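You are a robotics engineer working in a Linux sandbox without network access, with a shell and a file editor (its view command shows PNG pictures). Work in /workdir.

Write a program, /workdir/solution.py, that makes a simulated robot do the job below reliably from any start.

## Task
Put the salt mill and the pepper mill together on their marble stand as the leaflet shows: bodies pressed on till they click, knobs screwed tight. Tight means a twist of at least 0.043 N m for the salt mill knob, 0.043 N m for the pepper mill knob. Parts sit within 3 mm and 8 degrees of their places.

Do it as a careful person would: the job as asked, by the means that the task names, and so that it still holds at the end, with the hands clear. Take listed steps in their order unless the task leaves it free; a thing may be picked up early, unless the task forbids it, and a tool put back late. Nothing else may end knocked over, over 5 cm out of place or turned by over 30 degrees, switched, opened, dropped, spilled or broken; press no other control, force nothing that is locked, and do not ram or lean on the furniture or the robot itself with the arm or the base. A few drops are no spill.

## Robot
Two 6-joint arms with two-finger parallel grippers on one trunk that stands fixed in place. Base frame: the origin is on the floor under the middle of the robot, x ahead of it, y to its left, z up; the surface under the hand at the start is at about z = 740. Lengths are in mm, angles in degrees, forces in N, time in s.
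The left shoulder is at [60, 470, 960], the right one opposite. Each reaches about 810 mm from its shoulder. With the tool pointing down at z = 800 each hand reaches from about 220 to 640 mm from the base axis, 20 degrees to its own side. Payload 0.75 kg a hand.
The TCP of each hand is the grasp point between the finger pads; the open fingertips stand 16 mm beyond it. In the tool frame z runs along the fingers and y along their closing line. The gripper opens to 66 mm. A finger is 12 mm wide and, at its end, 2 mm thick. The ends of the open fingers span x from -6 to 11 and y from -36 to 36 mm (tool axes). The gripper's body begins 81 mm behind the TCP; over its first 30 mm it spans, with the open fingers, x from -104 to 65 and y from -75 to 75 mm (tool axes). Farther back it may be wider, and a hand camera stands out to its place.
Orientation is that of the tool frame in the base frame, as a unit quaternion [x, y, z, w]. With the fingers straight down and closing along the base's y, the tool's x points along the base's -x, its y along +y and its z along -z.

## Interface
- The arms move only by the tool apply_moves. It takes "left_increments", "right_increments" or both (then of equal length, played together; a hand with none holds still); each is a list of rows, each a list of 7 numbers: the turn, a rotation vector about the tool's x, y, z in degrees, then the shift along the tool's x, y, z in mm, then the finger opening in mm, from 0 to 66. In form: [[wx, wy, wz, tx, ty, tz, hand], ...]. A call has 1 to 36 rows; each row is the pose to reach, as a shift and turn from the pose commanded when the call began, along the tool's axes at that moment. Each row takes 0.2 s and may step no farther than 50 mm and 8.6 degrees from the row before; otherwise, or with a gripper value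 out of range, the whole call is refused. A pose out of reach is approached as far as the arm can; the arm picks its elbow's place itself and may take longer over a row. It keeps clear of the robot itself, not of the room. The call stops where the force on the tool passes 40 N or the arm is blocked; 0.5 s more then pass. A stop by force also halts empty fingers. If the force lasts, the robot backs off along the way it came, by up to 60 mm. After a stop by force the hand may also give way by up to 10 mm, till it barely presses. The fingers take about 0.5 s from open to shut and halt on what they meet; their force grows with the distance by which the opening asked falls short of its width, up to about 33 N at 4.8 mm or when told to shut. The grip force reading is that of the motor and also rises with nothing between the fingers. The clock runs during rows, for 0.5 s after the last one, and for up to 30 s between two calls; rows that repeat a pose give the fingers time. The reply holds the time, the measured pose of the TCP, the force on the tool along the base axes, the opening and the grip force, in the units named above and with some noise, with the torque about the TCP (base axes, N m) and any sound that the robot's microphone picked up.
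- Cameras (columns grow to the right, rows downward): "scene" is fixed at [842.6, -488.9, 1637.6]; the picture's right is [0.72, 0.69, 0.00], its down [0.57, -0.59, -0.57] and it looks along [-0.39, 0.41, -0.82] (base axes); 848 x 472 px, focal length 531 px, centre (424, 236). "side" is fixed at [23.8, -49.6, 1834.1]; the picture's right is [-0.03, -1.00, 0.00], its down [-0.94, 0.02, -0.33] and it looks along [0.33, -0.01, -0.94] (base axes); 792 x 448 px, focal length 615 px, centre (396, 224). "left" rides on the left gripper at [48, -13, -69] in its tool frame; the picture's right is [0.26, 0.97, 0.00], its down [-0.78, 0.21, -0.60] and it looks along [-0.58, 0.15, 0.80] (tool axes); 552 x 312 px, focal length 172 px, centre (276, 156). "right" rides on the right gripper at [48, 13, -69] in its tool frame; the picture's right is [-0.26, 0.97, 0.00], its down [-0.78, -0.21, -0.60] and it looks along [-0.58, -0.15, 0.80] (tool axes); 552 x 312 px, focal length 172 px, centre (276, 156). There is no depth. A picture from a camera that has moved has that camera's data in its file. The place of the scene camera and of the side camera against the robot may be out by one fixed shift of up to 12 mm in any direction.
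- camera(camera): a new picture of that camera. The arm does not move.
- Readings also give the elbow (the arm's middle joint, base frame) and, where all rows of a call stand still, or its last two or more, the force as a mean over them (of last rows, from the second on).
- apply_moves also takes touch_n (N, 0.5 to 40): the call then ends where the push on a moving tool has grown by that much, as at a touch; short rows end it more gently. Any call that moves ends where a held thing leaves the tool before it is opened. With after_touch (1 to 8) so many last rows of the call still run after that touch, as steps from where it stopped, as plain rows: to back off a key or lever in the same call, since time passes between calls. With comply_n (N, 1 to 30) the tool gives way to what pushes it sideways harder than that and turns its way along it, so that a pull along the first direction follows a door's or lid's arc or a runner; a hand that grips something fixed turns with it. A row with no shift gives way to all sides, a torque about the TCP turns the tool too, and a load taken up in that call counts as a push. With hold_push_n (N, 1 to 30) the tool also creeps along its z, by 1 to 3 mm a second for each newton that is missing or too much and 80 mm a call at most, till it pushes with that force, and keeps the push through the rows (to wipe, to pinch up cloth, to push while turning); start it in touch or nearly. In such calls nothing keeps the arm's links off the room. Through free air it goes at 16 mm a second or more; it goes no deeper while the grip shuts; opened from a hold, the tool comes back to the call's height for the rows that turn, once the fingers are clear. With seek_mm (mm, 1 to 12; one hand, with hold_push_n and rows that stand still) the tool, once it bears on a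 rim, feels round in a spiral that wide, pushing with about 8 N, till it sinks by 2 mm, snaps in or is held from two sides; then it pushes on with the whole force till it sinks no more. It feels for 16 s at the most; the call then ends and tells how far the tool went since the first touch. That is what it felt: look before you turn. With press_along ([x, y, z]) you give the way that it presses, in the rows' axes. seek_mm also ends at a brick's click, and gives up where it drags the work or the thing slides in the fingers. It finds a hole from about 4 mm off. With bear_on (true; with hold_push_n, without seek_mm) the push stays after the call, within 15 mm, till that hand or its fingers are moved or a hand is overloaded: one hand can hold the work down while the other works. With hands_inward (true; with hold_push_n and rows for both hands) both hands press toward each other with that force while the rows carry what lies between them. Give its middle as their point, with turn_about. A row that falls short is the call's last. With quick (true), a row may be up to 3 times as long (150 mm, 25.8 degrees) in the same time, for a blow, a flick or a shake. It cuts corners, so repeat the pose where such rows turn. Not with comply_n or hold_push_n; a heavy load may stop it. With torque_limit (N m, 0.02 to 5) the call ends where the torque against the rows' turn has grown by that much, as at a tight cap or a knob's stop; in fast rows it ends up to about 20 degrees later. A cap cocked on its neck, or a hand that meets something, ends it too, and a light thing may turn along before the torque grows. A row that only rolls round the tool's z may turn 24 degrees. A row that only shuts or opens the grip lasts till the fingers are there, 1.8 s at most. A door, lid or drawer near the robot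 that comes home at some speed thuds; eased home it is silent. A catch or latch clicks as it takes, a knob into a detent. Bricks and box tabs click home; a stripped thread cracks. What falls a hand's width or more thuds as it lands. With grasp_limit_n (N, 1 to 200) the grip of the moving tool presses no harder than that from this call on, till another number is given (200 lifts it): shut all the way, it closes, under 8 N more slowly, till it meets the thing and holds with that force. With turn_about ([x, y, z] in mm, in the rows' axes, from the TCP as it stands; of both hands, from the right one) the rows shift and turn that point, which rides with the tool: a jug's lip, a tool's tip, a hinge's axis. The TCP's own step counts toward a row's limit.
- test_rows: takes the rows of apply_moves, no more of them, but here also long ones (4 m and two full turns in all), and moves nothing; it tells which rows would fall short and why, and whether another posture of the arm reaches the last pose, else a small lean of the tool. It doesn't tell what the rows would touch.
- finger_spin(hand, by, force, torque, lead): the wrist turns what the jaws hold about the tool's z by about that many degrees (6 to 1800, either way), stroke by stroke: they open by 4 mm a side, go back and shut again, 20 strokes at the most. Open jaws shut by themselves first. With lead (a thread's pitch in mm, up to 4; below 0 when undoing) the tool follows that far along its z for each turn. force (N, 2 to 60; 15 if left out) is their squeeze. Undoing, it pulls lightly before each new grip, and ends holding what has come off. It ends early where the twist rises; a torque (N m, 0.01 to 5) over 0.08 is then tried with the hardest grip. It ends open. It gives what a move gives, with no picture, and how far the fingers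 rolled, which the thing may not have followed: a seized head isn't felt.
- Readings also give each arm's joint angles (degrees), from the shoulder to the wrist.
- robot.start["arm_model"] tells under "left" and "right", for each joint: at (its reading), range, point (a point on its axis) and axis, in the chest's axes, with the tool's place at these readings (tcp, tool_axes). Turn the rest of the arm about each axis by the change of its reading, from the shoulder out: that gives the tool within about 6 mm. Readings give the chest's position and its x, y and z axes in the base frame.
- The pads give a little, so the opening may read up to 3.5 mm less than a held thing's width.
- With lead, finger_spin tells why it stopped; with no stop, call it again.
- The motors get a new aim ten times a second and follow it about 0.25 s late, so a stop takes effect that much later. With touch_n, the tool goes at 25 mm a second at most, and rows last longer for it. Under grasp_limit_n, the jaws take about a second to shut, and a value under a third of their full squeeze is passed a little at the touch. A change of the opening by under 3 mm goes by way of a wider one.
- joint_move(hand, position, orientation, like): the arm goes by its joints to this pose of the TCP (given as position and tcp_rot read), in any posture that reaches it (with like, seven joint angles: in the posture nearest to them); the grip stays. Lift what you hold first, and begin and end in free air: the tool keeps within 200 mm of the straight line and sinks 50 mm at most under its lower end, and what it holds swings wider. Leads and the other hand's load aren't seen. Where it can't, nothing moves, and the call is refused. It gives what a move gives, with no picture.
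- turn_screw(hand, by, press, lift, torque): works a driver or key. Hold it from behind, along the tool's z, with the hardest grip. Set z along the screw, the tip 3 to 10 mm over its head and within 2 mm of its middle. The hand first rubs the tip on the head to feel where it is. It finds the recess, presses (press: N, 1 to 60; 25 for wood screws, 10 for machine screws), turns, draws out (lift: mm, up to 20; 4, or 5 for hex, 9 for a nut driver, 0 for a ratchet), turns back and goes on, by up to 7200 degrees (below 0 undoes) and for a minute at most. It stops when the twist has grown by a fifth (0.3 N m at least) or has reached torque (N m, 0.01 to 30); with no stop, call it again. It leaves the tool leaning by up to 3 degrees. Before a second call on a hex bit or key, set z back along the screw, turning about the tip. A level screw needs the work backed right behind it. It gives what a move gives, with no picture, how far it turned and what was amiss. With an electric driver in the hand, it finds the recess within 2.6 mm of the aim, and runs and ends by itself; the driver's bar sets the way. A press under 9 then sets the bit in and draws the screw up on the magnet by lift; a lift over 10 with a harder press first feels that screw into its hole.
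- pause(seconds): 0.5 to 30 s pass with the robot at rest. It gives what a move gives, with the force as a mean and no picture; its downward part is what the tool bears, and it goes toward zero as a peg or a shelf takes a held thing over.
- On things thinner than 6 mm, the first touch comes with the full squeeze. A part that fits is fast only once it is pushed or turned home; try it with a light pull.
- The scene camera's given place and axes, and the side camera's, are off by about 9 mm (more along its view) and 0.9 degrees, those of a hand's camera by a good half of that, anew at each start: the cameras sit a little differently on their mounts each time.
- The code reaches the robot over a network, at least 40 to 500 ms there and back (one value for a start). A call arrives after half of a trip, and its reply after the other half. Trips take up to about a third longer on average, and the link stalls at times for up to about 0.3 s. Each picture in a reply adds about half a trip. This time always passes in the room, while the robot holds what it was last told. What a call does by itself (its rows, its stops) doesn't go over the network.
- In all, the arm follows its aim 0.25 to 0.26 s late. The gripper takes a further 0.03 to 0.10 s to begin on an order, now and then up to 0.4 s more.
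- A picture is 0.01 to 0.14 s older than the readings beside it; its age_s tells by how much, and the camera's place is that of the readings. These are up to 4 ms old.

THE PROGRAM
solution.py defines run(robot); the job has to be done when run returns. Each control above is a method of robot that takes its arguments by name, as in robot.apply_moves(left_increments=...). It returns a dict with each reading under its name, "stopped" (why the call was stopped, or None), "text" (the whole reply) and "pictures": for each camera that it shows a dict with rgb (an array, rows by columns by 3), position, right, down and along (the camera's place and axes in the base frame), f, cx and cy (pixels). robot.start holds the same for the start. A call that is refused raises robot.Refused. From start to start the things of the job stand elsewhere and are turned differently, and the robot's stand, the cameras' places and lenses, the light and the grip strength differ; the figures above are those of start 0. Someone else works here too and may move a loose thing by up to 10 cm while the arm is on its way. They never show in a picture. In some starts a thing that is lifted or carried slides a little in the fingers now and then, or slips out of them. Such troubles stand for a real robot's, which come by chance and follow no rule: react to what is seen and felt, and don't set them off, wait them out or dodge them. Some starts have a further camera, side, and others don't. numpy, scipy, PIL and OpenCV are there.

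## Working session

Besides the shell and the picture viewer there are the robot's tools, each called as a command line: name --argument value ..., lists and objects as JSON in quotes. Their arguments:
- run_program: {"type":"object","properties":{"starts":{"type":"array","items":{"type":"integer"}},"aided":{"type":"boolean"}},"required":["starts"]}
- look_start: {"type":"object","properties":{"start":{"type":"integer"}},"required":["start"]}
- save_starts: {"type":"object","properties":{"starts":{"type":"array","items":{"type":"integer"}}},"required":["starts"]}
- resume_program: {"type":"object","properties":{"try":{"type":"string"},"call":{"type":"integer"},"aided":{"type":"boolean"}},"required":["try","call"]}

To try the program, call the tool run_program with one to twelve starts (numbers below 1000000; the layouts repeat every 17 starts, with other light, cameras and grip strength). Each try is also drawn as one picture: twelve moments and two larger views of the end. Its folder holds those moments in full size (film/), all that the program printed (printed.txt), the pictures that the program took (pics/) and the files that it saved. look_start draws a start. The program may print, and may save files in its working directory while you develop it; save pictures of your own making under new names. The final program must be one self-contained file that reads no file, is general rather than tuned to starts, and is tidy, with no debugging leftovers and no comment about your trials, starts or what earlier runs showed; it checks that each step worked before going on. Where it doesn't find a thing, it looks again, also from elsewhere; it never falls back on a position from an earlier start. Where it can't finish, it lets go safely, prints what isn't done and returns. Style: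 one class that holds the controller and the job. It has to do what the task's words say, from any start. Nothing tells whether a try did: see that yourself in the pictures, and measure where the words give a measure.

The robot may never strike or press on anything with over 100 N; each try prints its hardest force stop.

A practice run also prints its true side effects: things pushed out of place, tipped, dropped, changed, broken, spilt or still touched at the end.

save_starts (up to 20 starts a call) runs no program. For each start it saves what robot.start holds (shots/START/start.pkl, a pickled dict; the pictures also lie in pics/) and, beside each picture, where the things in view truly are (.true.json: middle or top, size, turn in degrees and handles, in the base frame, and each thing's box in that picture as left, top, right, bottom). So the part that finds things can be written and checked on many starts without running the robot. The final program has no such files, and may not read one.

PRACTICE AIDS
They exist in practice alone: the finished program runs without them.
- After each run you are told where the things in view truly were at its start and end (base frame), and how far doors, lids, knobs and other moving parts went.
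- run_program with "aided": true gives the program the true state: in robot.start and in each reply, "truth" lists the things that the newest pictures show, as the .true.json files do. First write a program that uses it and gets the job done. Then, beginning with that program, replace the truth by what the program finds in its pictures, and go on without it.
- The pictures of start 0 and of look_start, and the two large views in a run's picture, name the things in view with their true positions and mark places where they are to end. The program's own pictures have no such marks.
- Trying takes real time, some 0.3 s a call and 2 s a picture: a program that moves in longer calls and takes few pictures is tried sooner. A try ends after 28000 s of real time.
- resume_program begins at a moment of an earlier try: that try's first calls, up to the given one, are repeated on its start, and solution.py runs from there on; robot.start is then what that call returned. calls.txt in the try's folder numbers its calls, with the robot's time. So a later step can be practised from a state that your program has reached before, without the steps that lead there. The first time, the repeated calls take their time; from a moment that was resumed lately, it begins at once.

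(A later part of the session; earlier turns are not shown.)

```bash
cd /workdir/dev; sed -n 283,300p src/g_job.py; cat src/c_core.py src/d_move.py
```

```text
    def descend(self, arm, part, guide, bottom, step, aside=(0, 0), free=False):
        """Lowers a held part along its mill's axis, unless it is held up; gives the height that it has got to."""
        now = self.offset(part, guide)[1]
        for height in np.linspace(now, bottom, int(abs(now - bottom) / step) + 2)[1:]:
            self.steer(arm, part, guide, height, aside, free)
            now = self.offset(part, guide)[1]
            if now > height + 4 + 0.3 * step:
                break
        return now

    def align(self, arms, part, guide, height, slack, aside):
        """Corrects a held part's place above a gate until the pictures show it upright and within the slack."""
        for _ in range(4):
            self.steer(arms[0], part, guide, height, aside)
            self.watch(arms, part)
            beside, now = self.offset(part, guide)
            if norm(beside - aside) < slack and abs(now - height) < 3 and lean(self.frame(part)) < 0.5 + slack:
                return

class MillJob:
    """Controller and job."""

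    def __init__(self, robot):
        self.robot = robot
        self.nodes, self.things, self.lost, self.misses, self.given_up = [], [], [], [], []
        self.last_sound, self.mill_in_work, self.has_fallen, self.alarms = {}, None, False, []
        self.floor = ABOVE_ALL
        self.cov = np.zeros((0, 0))
        self.random = np.random.default_rng(0)
        self.arms = [self.new_arm(side, robot.start) for side in SHOULDERS]
        self.read(robot.start)

    # ------------------------------------------------------------ the filter

    def new_node(self, kind, parent, local, spread, **more):
        """Adds a frame whose place in its parent is known as well as the spread says."""
        size = len(self.cov)
        self.cov = np.pad(self.cov, (0, 6))
        self.cov[size:, size:] = np.diag(np.square(spread))
        node = Record(kind=kind, parent=parent, local=local, at=slice(size, size + 6), **more)
        self.nodes.append(node)
        return node

    def new_arm(self, side, reply):
        base = self.new_node("base", None, np.eye(4), np.zeros(6))
        self.doubt(base, BASE_SPREAD, pose(SHOULDERS[side]))
        arm = self.new_node("arm", base, None, JOINT_SPREAD, side=side, offsets=np.zeros(6), held=None,
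                            play=np.zeros((2, 6)), lag_doubt=np.zeros((2, 6)), way=np.zeros(6), way_out=[],
                            span=66, opening=66.0)
        read = self.read_pose(side, reply)
        arm.joints = solve(side, read, np.sign(reply[side + "_joint angles"][5]))[0]
        arm.aim = arm.joints.copy()
        arm.tool = self.new_node("tool", arm, np.eye(4), FLEX_SPREAD)
        arm.camera = self.new_node("camera", arm.tool, invert(read) @ camera_pose(reply["pictures"][side]), MOUNT_SPREAD)
        return arm

    def frame(self, node):
        """The best guess of a node's true pose."""
        return np.eye(4) if node is None else self.frame(node.parent) @ node.local

    def slope(self, node):
        """How a node's pose, in its own axes, depends on the filter's state."""
        if node is None:
            return np.zeros((6, len(self.cov)))
        out = carry_over(node.local) @ self.slope(node.parent)
        if node.kind == "arm":
            rates = jacobian(node.side, node.joints + node.offsets, node.local[:3, 3])
            out[:, node.at] = np.kron(np.eye(2), node.local[:3, :3].T) @ rates
        else:
            out[:, node.at] += np.eye(6)
        return out

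    def relation(self, node, other):
        """A node's pose as seen from another, and how it depends on the state."""
        local = invert(self.frame(other)) @ self.frame(node)
        return local, self.slope(node) - carry_over(local) @ self.slope(other)

    def absorb(self, slope, information, pull):
        """Takes in a measurement, given in information form."""
        spread = self.cov @ slope.T
        gain = spread @ np.linalg.inv(np.eye(len(slope)) + information @ slope @ spread)
        step = gain @ pull
        self.cov -= gain @ information @ spread.T
        self.cov = (self.cov + self.cov.T) / 2
        for node in self.nodes:
            if node.kind == "arm":
                node.offsets = node.offsets + step[node.at]
                node.local = chain(node.side, node.joints + node.offsets).tool
            else:
                node.local = node.local @ twist(step[node.at])

    def attach(self, node, parent):
        """From now on the node moves with another parent."""
        node.local, slope = self.relation(node, parent)
        node.parent = parent
        self.cov[node.at] = slope @ self.cov
        self.cov[:, node.at] = self.cov @ slope.T

    def reset(self, node, parent, local, spread):
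        """Forgets what was known of a node and puts it somewhere."""
        node.parent, node.local = parent, local
        self.cov[node.at] = self.cov[:, node.at] = 0
        self.doubt(node, spread)

    def turn_round(self, part):
        """Takes the other end of a part for its top."""
        flip = pose(UP * part.form.height, about(0, 180))
        part.local = part.local @ flip
        self.cov[part.at] = carry_over(flip) @ self.cov[part.at]
        self.cov[:, part.at] = self.cov[:, part.at] @ carry_over(flip).T

    def doubt(self, node, spread, pivot=np.eye(4)):
        """A node may have moved by this much, along and about the axes of a pivot given in its own frame."""
        spans = carry_over(invert(pivot)) * spread
        self.cov[node.at, node.at] += spans @ spans.T

    def jostle(self, mill, spread):
        """What stands of a mill may have shifted sideways as a whole."""
        spans = np.zeros((len(self.cov), 2))
        for part in self.things:
            if part.fitted and part.mill == mill:
                spans[part.at][:3] = spread * part.local[:2, :3].T
        self.cov += spans @ spans.T

    def take_in(self, node, other, point, place, spread):
        """Takes in that a point on a node's axis lies at a place in another's frame, as nearly as the spread says."""
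        local, slope = self.relation(node, other)
        rows = local[:3, :3] @ carry_over(pose(UP * point))[:3] @ slope
        information = np.diag(1 / np.square(spread))
        self.absorb(rows, information, information @ (place - apply(local, UP * point)))

    # ------------------------------------------------------------ readings

    @staticmethod
    def read_pose(side, reply):
        return pose(reply[side + "_position"], Rotation.from_quat(reply[side + "_tcp_rot"]).as_matrix())

    def read(self, reply):
        for arm in self.arms:
            side = arm.side
            bend = np.copysign(1, reply[side + "_joint angles"][5])
            self.read_joints(arm, solve(side, self.read_pose(side, reply), bend)[0])
            arm.width = reply[side + "_grip_width"]
            arm.force = np.array(reply[side + "_wrist_force"])
            arm.moment = np.array(reply[side + "_moment"])
        return reply

    def read_joints(self, arm, joints):
        """Takes a new reading; what the arm's flex was known to be fades as the posture changes."""
        keep = np.exp(-norm((joints - arm.joints) / FLEX_RANGE))
        arm.joints, arm.local = joints, chain(arm.side, joints + arm.offsets).tool
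        arm.tool.local = twist(keep * twist_of(arm.tool.local))
        self.cov[arm.tool.at] *= keep
        self.cov[:, arm.tool.at] *= keep
        self.doubt(arm.tool, FLEX_SPREAD * np.sqrt(1 - keep ** 2))


    # ------------------------------------------------------------ moving

    def joints_for(self, arm, tools, bend=None):
        """The joint readings at which the tool truly has these poses, and how awkward each posture is."""
        bend = np.sign(arm.joints[4] + arm.offsets[4]) if bend is None else bend
        joints, stretch = solve(arm.side, invert(arm.parent.local) @ tools @ invert(arm.tool.local), bend)
        return joints - arm.offsets, strain(joints - arm.offsets, stretch)

    def aims_for(self, arm, path):
        """The commands that make the joints follow a path, in spite of their sag and friction."""
        aims, aim, last = [], arm.aim, arm.joints
        for joints in path:
            rising, falling = joint_lag(arm.side, joints) + arm.play
            moves = np.abs(joints - last) > 0.01
            aim = np.where(moves, joints - np.where(joints > last, rising, falling), aim)
            arm.way = np.where(moves, np.sign(joints - last), arm.way)
            last = np.where(moves, joints, last)
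            aims.append(aim)
        return aims

    def learn_lag(self, arm, before, asked):
        """Corrects the joints' expected lag after a free move; the shoulder's only for the way that it was sent."""
        ways = arm.way * np.array([[1], [-1]]) > 0
        error = (ways * (arm.joints - arm.aim - joint_lag(arm.side, arm.joints) - arm.play)).sum(0)
        counts = ~IS_SHOULDER | ways & (np.abs(asked - before) > 0.04)
        arm.lag_doubt += (LAG_SPREAD ** 2 - arm.lag_doubt) * min(0.04 + norm(asked - before) / 60, 1)
        doubt = np.maximum(arm.lag_doubt, 0.3 * (error ** 2 - 3 * LANDING_SPREAD ** 2))
        gain = counts * doubt / (doubt + LANDING_SPREAD ** 2)
        arm.play = np.clip(arm.play + gain * error, -PLAY_LIMIT, PLAY_LIMIT)
        arm.lag_doubt *= 1 - gain

    def call(self, arm, name, **arguments):
        """Moves an arm and notes what is heard; fails if the arm is stopped or loses what it holds."""
        reply = self.read(getattr(self.robot, name)(**arguments))
        for sound in re.findall("snap|pop", str(reply.get("heard"))):
            self.last_sound[self.mill_in_work] = sound
        self.has_fallen |= "thud" in str(reply.get("heard"))
        if reply["stopped"]:
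            arm.aim = arm.joints.copy()
        for hand in self.arms:
            if hand.held and hand.width < 0.8 * PARTS[hand.held.kind].width - 1.5:
                part, hand.held = hand.held, None
                self.lose(part)
                raise RuntimeError(f"the {part.kind} slipped out of the fingers")
        if reply["stopped"]:
            raise RuntimeError(reply["stopped"])

    def command(self, arm, aims, pace=20.0, **options):
        """Sends joint commands as rows that step no farther than the pace."""
        steps, last = [], arm.aim
        for aim in aims:
            ends = chain(arm.side, np.array([last, aim])).tool
            way = twist_of(invert(ends[0]) @ ends[1])
            count = int(max(norm(way[:3]) / pace, norm(way[3:]) / 8.2, np.abs(aim - last).max() / 12)) + 1
            steps += [last + (aim - last) * (i + 1) / count for i in range(count)]
            last = aim
        for first in range(0, len(steps), 36):
            some = np.array(steps[first:first + 36])
            ways = invert(chain(arm.side, arm.aim).tool) @ chain(arm.side, some).tool
            rows = np.c_[turn_of(ways[:, :3, :3]), ways[:, :3, 3], np.full(len(some), arm.opening)]
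            arm.aim = some[-1]
            self.call(arm, "apply_moves", **{arm.side + "_increments": rows.tolist()}, **options)

    def glide(self, arm, *goals, pace=20.0, free=True):
        """Takes the tool through some poses in straight lines."""
        frames, last = [], self.frame(arm.tool)
        for goal in goals:
            way, angle = goal[:3, 3] - last[:3, 3], turn_of(goal[:3, :3] @ last[:3, :3].T)
            count = int(max(norm(way) / (0.9 * pace), norm(angle) / 7.6)) + 1
            shares = np.arange(1, count + 1)[:, None] / count
            frames += list(pose(last[:3, 3] + shares * way, turn(shares * angle) @ last[:3, :3]))
            last = goal
        path = np.r_[[arm.joints], self.joints_for(arm, np.array(frames))[0]]
        if np.abs(np.diff(path, axis=0)).max() > 45:
            raise RuntimeError("the wrist cannot follow a straight line here")
        self.command(arm, self.aims_for(arm, path[1:]), pace)
        if free:
            self.learn_lag(arm, path[max(len(path) - 4, 0)], path[-1])

    def nudge(self, arm, frame, goal, scales, free=True):
        """Brings a frame that rides with the tool to a near goal. The shoulder turns back only if it has to.

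        The scales are the errors that count alike: sideways, in height, in lean and in spin.
        """
        weights = 1 / np.repeat(scales, [2, 1, 2, 1])
        wanted = weights * np.r_[goal[:3, 3] - frame[:3, 3], turn_of(goal[:3, :3] @ frame[:3, :3].T)]
        rates = weights[:, None] * jacobian(arm.side, arm.joints + arm.offsets, frame[:3, 3])
        full, spared = (np.linalg.solve(used.T @ used + 0.03 * np.eye(6), wanted @ used)
                        for used in (rates, rates * ~IS_SHOULDER))
        step = spared if full[1] * arm.way[1] < 0 and norm(rates @ (full - spared)) < 1.2 else full
        before = arm.joints
        self.command(arm, self.aims_for(arm, [before + step]), 8.0)
        if free:
            self.learn_lag(arm, before, before + step)

    def swing(self, arm, joints, splits=2):
        """Goes through free air to another posture, each joint turning evenly.

        Where the joints' friction reads as a force, the first stretch is gone slowly.
        """
        before, rest, load = arm.joints, arm.aim, arm.held
        arm.aim = self.aims_for(arm, [joints])[0]
        tool = chain(arm.side, arm.aim).tool
        like = np.insert((arm.aim - JOINT_ZERO) * JOINT_SIGN[arm.side], 2, 0.0)
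        try:
            self.call(arm, "joint_move", hand=arm.side, position=tool[:3, 3].tolist(), like=like.tolist(),
                      orientation=Rotation.from_matrix(tool[:3, :3]).as_quat().tolist())
            self.learn_lag(arm, before, joints)
        except self.robot.Refused as refusal:
            arm.aim = rest
            if not splits:
                raise RuntimeError(str(refusal)) from None
            halfway = before + np.outer([0.5, 0.35, 0.65], joints - before)
            self.swing(arm, halfway[np.minimum(np.abs(halfway[:, 4]), 15).argmax()], splits - 1)
            self.swing(arm, joints, splits - 1)
        except RuntimeError:
            if not splits or arm.held is not load:
                raise
            share = min(8 / np.abs(joints - arm.joints).max(), 1)
            self.command(arm, self.aims_for(arm, [arm.joints + share * (joints - arm.joints)]), pace=6.0)
            self.swing(arm, joints, splits - 1)

    def relax(self, arm):
        """Takes the push off an arm without moving it."""
        arm.way = np.zeros(6)
        self.command(arm, [arm.joints - (joint_lag(arm.side, arm.joints) + arm.play).mean(0)])

    def grip(self, arm, opening, force=None):
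        """Sets the fingers, with the arm at rest."""
        if opening != arm.opening:
            arm.opening = float(opening)
            self.command(arm, [arm.aim], **({"grasp_limit_n": force} if force else {}))
```

```bash
cd /workdir/dev; cat src/f_plan.py; sed -n 1,120p src/b_shape.py
```

```text
    # ------------------------------------------------------------ planning

    def other(self, arm):
        return self.arms[arm is self.arms[0]]

    def skin(self, arm, joints, opening, load=None):
        """Points on the hand and its load, then along the forearm, and the room that each needs."""
        points, room = hand_skin(2 * round(opening / 2))
        if load:
            points = np.r_[points, apply(load.local, load.form.skin)]
            room = np.r_[room, np.zeros(len(load.form.skin))]
        links = chain(arm.side, joints + arm.offsets)
        shares = np.linspace(0, 1, 11)[:, None]
        forearm = links.wrist[:, None] + shares * (links.elbow - links.wrist)[:, None]
        points = np.concatenate([apply(links.tool @ arm.tool.local, points), forearm], 1)
        return apply(arm.parent.local, points), np.r_[room, np.full(len(shares), LINK_RADIUS)]

    def gap_to_arm(self, points, room, arm, postures, opening=None):
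        """How near some sets of points come to an arm in any of some postures."""
        theirs, needed = self.skin(arm, np.array(postures), opening or arm.width, arm.held)
        gaps = np.full(points.shape[:2], 99.0)
        for part, radius in ((needed < LINK_RADIUS, 5), (needed == LINK_RADIUS, LINK_RADIUS)):
            cloud = theirs[:, part].reshape(-1, 3)
            near = ((points > cloud.min(0) - 130) & (points < cloud.max(0) + 130)).all(2)
            distance = cKDTree(cloud).query(points[near], distance_upper_bound=radius + 80)[0]
            gaps[near] = np.minimum(gaps[near], distance - radius)
        return (gaps - room).min(1)

    def gaps(self, arm, joints, opening, load=None, ignore=(), others=None):
        """How near the arm comes, in each posture, to the table, the robot and each thing."""
        points, room = self.skin(arm, joints, opening, load)
        other = self.other(arm)
        trunk = np.maximum(points[..., 0] - 180, points[..., 2] - 845)
        pedestal = np.maximum(norm(points[..., :2] - SHOULDERS[arm.side][:2]) - 100, points[..., 2] - 1010)
        gaps = [(points[..., 2] - self.floor - room).min(1),
                (np.minimum(trunk, pedestal) - room)[:, room < LINK_RADIUS].min(1),
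                self.gap_to_arm(points, room, other, [other.joints] if others is None else others)]
        low = points[..., 2] - room < ABOVE_ALL + 110
        index, near, needed = np.nonzero(low)[0], points[low], np.broadcast_to(room, low.shape)[low]
        for thing in self.things:
            if not any(thing is skipped for skipped in (arm.held, *ignore)):
                corners = apply(self.frame(thing), thing.form.bounds)
                close = np.ones(len(near), bool)
                for axis in range(3):
                    close &= np.abs(near[:, axis] - corners[:, axis].mean()) < np.ptp(corners[:, axis]) / 2 + 30 + needed
                gaps.append(np.full(len(joints), 99.0))
                np.minimum.at(gaps[-1], index[close], self.clearance_from(thing, near[close]) - needed[close])
        return np.minimum(np.stack(gaps, 1), 30)

    def rate(self, arm, paths, bends, opening, wanted=8.0, **options):
        """The joints along each of some paths of the tool, and what each path costs in strain and risk."""
        joints, strains = self.joints_for(arm, paths, bends[:, None])
        cost = strains.max(1)
        cost[np.abs(np.diff(joints, axis=1)).max((1, 2), initial=0) > 50] = np.inf
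        for step in range(paths.shape[1]):
            able = np.flatnonzero(np.isfinite(cost))
            if len(able):
                gaps = self.gaps(arm, joints[able, step], opening, **options)
                risk = (np.maximum(1 - gaps / wanted, 0) ** 2).sum(1)
                cost[able] += np.where(gaps.min(1) > wanted / 2 - 4.5, 4 * risk / paths.shape[1] ** 0.5, np.inf)
        return joints, cost

    def routes(self, arm, goal):
        """Ways to a posture, as lists of postures: the direct one, raised ones, and then random ones."""
        start, lift = arm.joints, np.array([0, -1, 0, 0, 0, 0])
        yield [goal]
        for height in (6, 12, 20, 30):
            yield [(start + goal) / 2 + 1.5 * height * lift, goal]
            yield [start + height * lift, goal]
            yield [goal + height * lift, goal]
            yield [start + height * lift, goal + height * lift, goal]
        for _ in range(40):
            ends = np.array([start, goal]) + self.random.uniform(5, 50, (2, 1)) * [0, -1, 0.6, 0, 0, 0]
            yield [*(ends + self.random.normal(0, [10, 0, 12, 10, 12, 10], (2, 6))), goal]

    def travel(self, arm, goal):
        """Goes to a posture by a way that keeps clear of everything."""
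        best = (-np.inf, None)
        ends = self.gaps(arm, np.array([arm.joints, goal]), arm.opening, arm.held).min(1)
        for stops in self.routes(arm, goal):
            stops = np.clip(stops, JOINT_LOW + 3, JOINT_HIGH - 3)
            stops[:-1, 4] = np.copysign(np.maximum(np.abs(stops[:-1, 4]), 15), stops[:-1, 4])
            corners = np.r_[[arm.joints], stops]
            path = np.concatenate([swept(start, end) for start, end in zip(corners, corners[1:])])
            places = chain(arm.side, path).tool[:, :3, 3]
            needed = (ends[:, None] + 0.3 * norm(places - places[[0, -1], None])).min(0).clip(max=28)
            spare = (self.gaps(arm, path, arm.opening, arm.held).min(1) - needed).min()
            if spare > best[0]:
                best = (spare, stops)
            if spare > -3:
                break
        if best[0] < -18:
            raise RuntimeError(f"the {arm.side} arm has no free way")
        for joints in best[1]:
            self.swing(arm, joints)
        self.call(arm, "pause", seconds=0.6)

    def lift_for(self, frame):
        """How far to raise a part that lies at a pose, so that it comes free."""
        on_mill = any(shaft.fitted and norm((self.frame(shaft) - frame)[:2, 3]) < 12 for shaft in self.all_of("shaft"))
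        return max(60, (STAND_TOP + ROD_TIP + HOVER - frame[2, 3]) * on_mill)

    def rate_picks(self, arm, tools, bends, opening, lift, ignore=()):
        """Rates tool poses for taking a part; the first posture of each is at the standoff."""
        paths = [backed(tools, way) for way in (STANDOFF, STANDOFF / 2, 15, 0)] + [shifted(tools, UP * lift)]
        joints, cost = self.rate(arm, np.stack(paths, 1), bends, opening, ignore=ignore)
        return joints, cost + 8 * tools[:, 2, 1] ** 2

    def pick_cost(self, part, frame):
        """The cost of the easiest way to take up a part."""
        heading, tilt, bend = grid(np.arange(0, 360, 15), np.r_[GRASP_TILTS, ALL_TILTS], (1, -1))
        tools = backed(squared(frame) @ grasps(PARTS[part.kind].hold, heading, tilt), 4 * (lean(frame) > 45))
        best = np.inf
        for (opening, aside, enough), arm in itertools.product(ways_to_straddle(part.kind), self.arms):
            if best >= enough:
                costs = self.rate_picks(arm, tools @ pose(aside), bend, opening, self.lift_for(frame))[1]
                best = min(best, costs.min())
        return best

    def plan_puts(self, arm, part, holds, goal, rise):
        """Rates the ways to lower a part, held in some ways, from a height onto a goal."""
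        spin, which, bend = grid(np.arange(0, 360, 10), np.arange(len(holds)), (1, -1))
        tools = squared(goal) @ pose(axes=about(2, spin)) @ holds[which]
        paths = [shifted(tools, UP * height) for height in np.linspace(rise, 0, int(rise / 40) + 2)]
        joints, cost = self.rate(arm, np.stack(paths + retreat_from(tools), 1), bend, opening_for(part.kind),
                                 ignore=[part])
        return Record(which=which, joints=joints, cost=cost + 8 * tools[:, 2, 1] ** 2)

    def plan_transfer(self, part, frame, goal, rise, tilts=GRASP_TILTS, endwise=False):
        """The best grasp with which one arm can take a part from a pose to a goal, and its cost."""
        best, height = Record(cost=np.inf), part.form.height / 2 if endwise else PARTS[part.kind].hold
        pinches = np.array([apply(end, UP * height) for end in (frame, goal)])
        shallow = np.clip(10.5 - pinches[:, 2] + self.ground(pinches)[0], 0, 5).max()
        heading, tilt, bend = grid(np.arange(0, 360, 15), tilts, (1, -1))
        centred = backed(squared(frame) @ grasps(height, heading, tilt, endwise), shallow)
        ignore = [] if np.allclose(frame, self.frame(part)) else [part]
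        for (opening, aside, enough), arm in itertools.product(ways_to_straddle(part.kind, endwise), self.arms):
            if best.cost < enough:
                break
            tools = centred @ pose(aside)
            joints, cost = self.rate_picks(arm, tools, bend, opening, self.lift_for(frame), ignore)
            total = cost + (np.minimum(np.abs(tilt - 25), np.abs(tilt + 25) + 15) / 30) ** 2
            able = np.unique(tilt[total < min(total.min() + 12, best.cost)])
            if len(able):
                puts = self.plan_puts(arm, part, backed(grasps(height, 0, able, endwise), shallow), goal, rise)
                onward = dict(zip(able, (puts.cost[puts.which == which].min() for which in range(len(able)))))
                total += [1.5 * onward.get(angle, np.inf) for angle in tilt]
                i = total.argmin()
                if total[i] < best.cost:
                    best = Record(arm=arm, hold=invert(frame) @ tools[i], joints=joints[i, 0], opening=opening,
                                  endwise=endwise, cost=total[i], pick_cost=cost[i])
        return best

    def free_spots(self, part):
        """Places where a part can be set down, the handiest first."""
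        spots = np.stack(grid(np.arange(300.0, 520, 20), np.arange(-400, 401, 20)), 1)
        height, margin = self.ground(spots)
        spots = np.c_[spots, height]
        room = np.min([self.clearance_from(thing, spots + 10 * UP) - 30 * (thing.kind == "stand")
                       for thing in self.things if thing is not part and thing.kind != "board"], 0)
        merit = np.minimum(room, 90) - 0.1 * np.abs(spots[:, 1]) - 0.1 * np.abs(spots[:, 0] - 380)
        size = part.form.size if part.kind == "shaft" else part.form.radius
        merit[(room < size + 15) | (margin < size + 4)] = -np.inf
        while np.isfinite(merit.max()):
            spot = spots[merit.argmax()]
            merit[norm(spots - spot) < 70] = -np.inf
            yield spot

    def resting_places(self, part):
        """Poses in which a part can be let go: standing if it can stand, then lying or, if it would roll, tipped."""
        ways = [(STANDING[:1], 0), (headings_at(55, 4), 45) if REST_TILTS[part.kind] is STANDING else (headings_at(90, 4), 0)]
        for tilts, drop in ways[part.kind == "shaft":]:
            for spot in itertools.islice(self.free_spots(part), 8):
                yield from shifted(self.resting(part.form, np.tile(spot[:2], (len(tilts), 1)), tilts), UP * drop)

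    def plan_relay(self, part):
        """A grasp that gets a part to a pose on a free spot from which it can go on to its mill.

        The part is stood up if that can be done; else it is laid down so that it is easier to get at.
        A small one that lies too close to something is taken by its ends.
        """
        frame, best = self.frame(part), Record(cost=np.inf)
        endwise = not np.isfinite(self.pick_cost(part, frame))
        if endwise and (part.form.size > 20 or lean(frame) < 45):
            return best
        for stop in self.resting_places(part):
            if best.cost < 20 or np.isfinite(best.cost) and lean(stop) > lean(best.stop) + 30:
                break
            tilts = (-90, 90) if endwise else ALL_TILTS if lean(stop) > 30 else GRASP_TILTS
            plan = self.plan_transfer(part, frame, stop, HOVER, tilts, endwise)
            if plan.cost < best.cost:
                plan.stop, plan.cost = stop, plan.cost + self.plan_transfer(part, stop, *self.destination(part)).cost
                best = min(best, plan, key=lambda option: option.cost)
        return best

    def plan_view(self, arm, point, distance, slant, shunned, others=None):
        """A posture that gives a clear sight of a point, at about a slant from the vertical and not along some lines."""
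        heading, tilt, bend = grid(np.arange(0, 360, 15), np.arange(-75, 76, 15), (1, -1))
        tools = backed(pose(point, pointing(heading, tilt)), distance)
        joints, cost = self.rate(arm, tools[:, None], bend, 66, 25.0, others=others)
        eyes = apply(tools, arm.camera.local[:3, 3])
        sights = unit(eyes - point)
        rays = point + sights[:, None] * np.arange(36, distance + 50, 8)[:, None]
        other = self.other(arm)
        hidden = [self.gap_to_arm(rays, 0, other, [other.joints] if others is None else others)]
        hidden += [self.clearance_from(thing, rays).min(1) for thing in self.things
                   if thing.form.box is None and thing.kind != "shaft" and norm((self.frame(thing)[:3, 3] - point)[:2]) > 30]
        cost += np.clip(12 - np.min(hidden, 0), 0, 15) / 3 + ((np.arccos(sights[:, 2]) / RAD - slant) / 22) ** 2
        cost += np.maximum(32 - joints[:, 0, 2], 0) / 3 + sum(4 * (sights @ unit(line)) ** 4 for line in shunned)
        for shaft in self.all_of("shaft"):
            line = (self.frame(shaft)[:3, 3] - point)[:2]
            cost += 4 * (unit(sights[:, :2]) @ unit(line)) ** 32 * (shaft.fitted and 30 < norm(line) < 130)
        return joints[cost.argmin(), 0] if np.isfinite(cost.min()) else None

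    def rate_holds(self, arm, top, kind):
        """Rates grasps all round a mill's top or knob, given in the top's axes, in the order that tightens."""
        spec = SCREWING[kind]
        tilt, bend, heading = grid(spec.tilts, (1, -1), spec.sense * STROKE_STEP * np.arange(360 / STROKE_STEP))
        holds = grasps(spec.height, heading, tilt)
        paths = np.stack([backed(self.frame(top) @ holds, way) for way in (70, 35, 0)], 1)
        joints, cost = self.rate(arm, paths, bend, spec.opening, others=[self.parked(self.other(arm))])
        return Record(arm=arm, kind=kind, holds=holds, joints=joints, cost=cost + spec.flat * (90 - np.abs(tilt)))

    def plan_screwing(self, top):
        """How one hand holds a mill's top or knob still, and through which grasps the other turns the other part."""
        best, ring = Record(cost=np.inf), round(360 / STROKE_STEP)
        for arm in self.arms:
            hands = [self.rate_holds(arm, top, "top"), self.rate_holds(self.other(arm), top, "knob")]
            for still, moving in (hands, hands[::-1]):
                able, first = np.flatnonzero(np.isfinite(moving.cost)), np.arange(len(moving.cost))[:, None]
                points, room = self.skin(moving.arm, moving.joints[able, -1], SCREWING[moving.kind].opening)
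                choice = still.cost + 6 * (still.kind == "knob")
                for _ in range(10):
                    i, cost = choice.argmin(), moving.cost.copy()
                    if choice[i] >= best.cost or not len(able):
                        break
                    gaps = self.gap_to_arm(points, room, still.arm, [still.joints[i, -1]], PARTS[still.kind].width)
                    cost[able] += np.where(gaps > 3, np.maximum(1 - gaps / 15, 0) ** 2, np.inf)
                    for steps in range(2, 17):
                        runs = first - first % ring + (first + np.arange(steps + 1)) % ring
                        total = choice[i] + cost[runs].max(1) + 50 / steps
                        total[np.abs(np.diff(moving.joints[runs, -1], axis=1)).max((1, 2)) > 25] = np.inf
                        if total.min() < best.cost:
                            run = runs[total.argmin()]
                            best = Record(cost=total.min(), stroke=moving.holds[run])
                            best.still, best.moving = (
                                Record(arm=hand.arm, kind=hand.kind, hold=hand.holds[k], joints=hand.joints[k, 0])
                                for hand, k in ((still, i), (moving, run[0])))
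                    choice[norm(turn_of(still.holds[:, :3, :3] @ still.holds[i, :3, :3].T)) < 19] = np.inf
        if not np.isfinite(best.cost):
            raise RuntimeError("the hands cannot reach top and knob together")
        return best

    def parked(self, arm):
        """The posture in which an arm is out of the way."""
        return self.joints_for(arm, pose(SHOULDERS[arm.side] + [210, 0, 80], pointing(0, 0)), 1)[0]

# ---------------------------------------------------------------- shapes

def lathe(section):
    """A round solid, from its half section (radius, height), listed counter-clockwise."""
    corners = np.array(section, float)
    sides = np.roll(corners, -1, 0) - corners
    normals = unit(sides[:, ::-1] * [1, -1])
    before = np.roll(normals, 1, 0)
    bends = np.arctan2(before[:, 0] * normals[:, 1] - before[:, 1] * normals[:, 0], (before * normals).sum(1))
    radius, height = corners.max(0)
    cells = np.zeros((int(height * 4) + 17, int(radius * 4) + 9), np.uint8)
    filled = np.where(corners[:, :1] > 0, corners, corners - [2, 0])
    cv2.fillPoly(cells, [np.round((filled * 4 + [0, 8]) * 16).astype(np.int32)], 1, shift=4)
    return Record(corners=corners, sides=sides, normals=normals, before=before, bends=bends / RAD,
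                  radius=radius, height=height, core=cv2.erode(cells, np.ones((3, 3))) > 0,
                  husk=cv2.dilate(cells, np.ones((7, 7))) > 0, outlines={})


def within(cells, points):
    """Which points lie in the cells of a round solid's section."""
    radius = np.minimum(np.hypot(points[..., 0], points[..., 1]) * 4 + 0.5, cells.shape[1] - 1)
    height = np.clip(points[..., 2] * 4 + 8.5, 0, cells.shape[0] - 1)
    return cells[height.astype(int), radius.astype(int)]


def lathe_outline(solid, eye, gap):
    """Points on the rims and flanks that an eye sees of a round solid; their tangents and normals."""
    off = math.hypot(eye[0], eye[1])
    key = (round(math.atan2(off, eye[2]) / RAD / 3), round(8 * math.log(math.hypot(off, eye[2]))), round(4 * math.log(gap)))
    if key not in solid.outlines:
        rounded = about(1, 3 * key[0] + 0.01)[:, 2] * math.exp(key[1] / 8)
        solid.outlines[key] = trace_outline(solid, rounded, math.exp(key[2] / 4))
    return solid.outlines[key] @ about(2, math.atan2(eye[1], eye[0]) / RAD).T


def trace_outline(solid, eye, gap):
    """The same for an eye in the plane of x and z."""
    off = abs(eye[0])
    radius, height = solid.corners.T
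    counts = np.where(radius > 0, np.maximum(np.round(np.pi * radius / gap), 3) * 2, 0).astype(int)
    rim, angle = spread_out(counts)
    sight = np.c_[off * np.cos(2 * np.pi * angle) - radius[rim], eye[2] - height[rim]]
    first, second = (solid.before[rim] * sight).sum(1) > 0, (solid.normals[rim] * sight).sum(1) > 0
    seen = (first != second) & (solid.bends[rim] > 0) | first & second & (np.abs(solid.bends[rim]) > 50)
    rim, angle = rim[seen], 2 * np.pi * angle[seen]

    rise = eye[2] - height
    cosine = (solid.normals[:, 0] * radius - solid.normals[:, 1] * rise) / (solid.normals[:, 0] * off + 1e-9)
    length = np.abs(solid.sides[:, 1] * off - solid.sides[:, 0] * rise * cosine) / np.hypot(off, rise)
    grazed = (solid.normals[:, 0] > 1e-3) & (np.abs(cosine) < 1)
    flank, share = spread_out(np.where(grazed, np.round(length / gap), 0).astype(int))
    half = np.arccos(cosine[flank])
    flank, share = np.tile(flank, 2), np.tile(share, 2)

    angle = np.r_[angle, half, -half]
    cos, sin = np.cos(angle), np.sin(angle)
    points, tangents, normals = (np.c_[flat[:, 0] * cos, flat[:, 0] * sin, flat[:, 1]] for flat in (
        np.r_[solid.corners[rim], solid.corners[flank] + share[:, None] * solid.sides[flank]],
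        solid.sides[np.r_[rim, flank]], np.r_[solid.before[rim] + solid.normals[rim], solid.normals[flank]]))
    tangents[:len(rim)] = np.c_[-sin, cos, 0 * cos][:len(rim)]
    steps = RAY_STEPS[RAY_STEPS < max(2 * solid.radius, solid.height)]
    hidden = within(solid.core, points[:, None] + unit(eye - points)[:, None] * steps[:, None]).any(1)
    return np.stack([points, unit(tangents), normals])[:, ~hidden]


def spread_out(counts):
    """For so many evenly spaced points on each of some curves: the curve and the share of its length."""
    which = np.repeat(np.arange(len(counts)), counts)
    return which, (np.arange(len(which)) - (np.cumsum(counts) - counts)[which] + 0.5) / counts[which]


def shape(solids=(), lines=(), box=None):
    """Round solids, each with its place; straight edges; and a bounding box.

    An edge is its start, its end, the way out of the shape, and the way that an eye must lie to see it.
    """
    lines = np.array(lines, float).reshape(-1, 4, 3)
    ends = lines[:, :2].reshape(-1, 3)
    return Record(solids=solids, lines=lines, wire=None, box=box, hulls=[ends], coiled=False, middle=ends.mean(0),
                  size=norm(ends - ends.mean(0)).max(), bounds=None if box is None else np.stack(grid(*box.T), 1))


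def part(*section, coiled=False, lying=90.0):
    """A shape that is one round solid. Its girth is the outer radius at each height."""
    solid = lathe(section)
    if coiled:
        solid.bends = np.sign(solid.bends)
    heights = np.arange(0.25, solid.height, 0.5)
    radii = np.array([np.nonzero(solid.husk[int(4 * z + 8)])[0].max(initial=3) / 4 - 0.75 for z in heights])
    levels = np.unique(solid.corners[:, 1])
    circle = about(2, np.arange(0, 360, 20))[:, :, 0]
    hulls = [np.concatenate([circle * np.interp(z + inward, heights, radii) + UP * z for z, inward in ((low, 1), (high, -1))])
             for low, high in zip(levels, levels[1:])]
    skin = [circle[::2] * radii[i] + UP * heights[i] for i in np.linspace(2, len(radii) - 1, 2 + len(radii) // 20, dtype=int)]
    bounds = np.stack(grid([-solid.radius, solid.radius], [-solid.radius, solid.radius], [0, solid.height]), 1)
    return Record(solids=[(np.zeros(3), solid)], lines=np.zeros((0, 4, 3)), wire=None, box=None, hulls=hulls,
                  coiled=coiled, lying=lying, radius=solid.radius, height=solid.height, girth=(heights, radii),
                  middle=UP * solid.height / 2, size=np.hypot(solid.radius, solid.height / 2),
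                  skin=np.concatenate(skin), bounds=bounds)


def coil(spin):
    """The spring as a wire: points and tangents, every 5 degrees, of a helix between two rings."""
    heights = np.r_[np.full(72, 0.4), np.linspace(0.5, 21.5, 396), np.full(72, 21.7)]
    points = about(2, spin + 5 * np.arange(len(heights)))[:, :, 0] * 5.8 + UP * heights[:, None]
    wire = np.stack([points, unit(np.gradient(points, axis=0))])
    return Record(**{**vars(SHAPES["spring"]), "solids": [], "wire": wire})


def plate(length, width, depth, corner, solids=()):
    """A slab below the origin, with rounded corners."""
    half, lines = np.array([length, width, 0]) / 2, []
    for out in np.array([[1, 0, 0], [0, 1, 0], [-1, 0, 0], [0, -1, 0]]):
        along = np.cross(UP, out) * (half - corner)
        ends = np.array([out * half - along, out * half + along])
        lines += [[*ends, out + UP, UP], [*(ends - UP * depth), out - UP, out - 0.3 * UP]]
    return shape(solids, lines, np.array([-half - UP * depth, half]))
```

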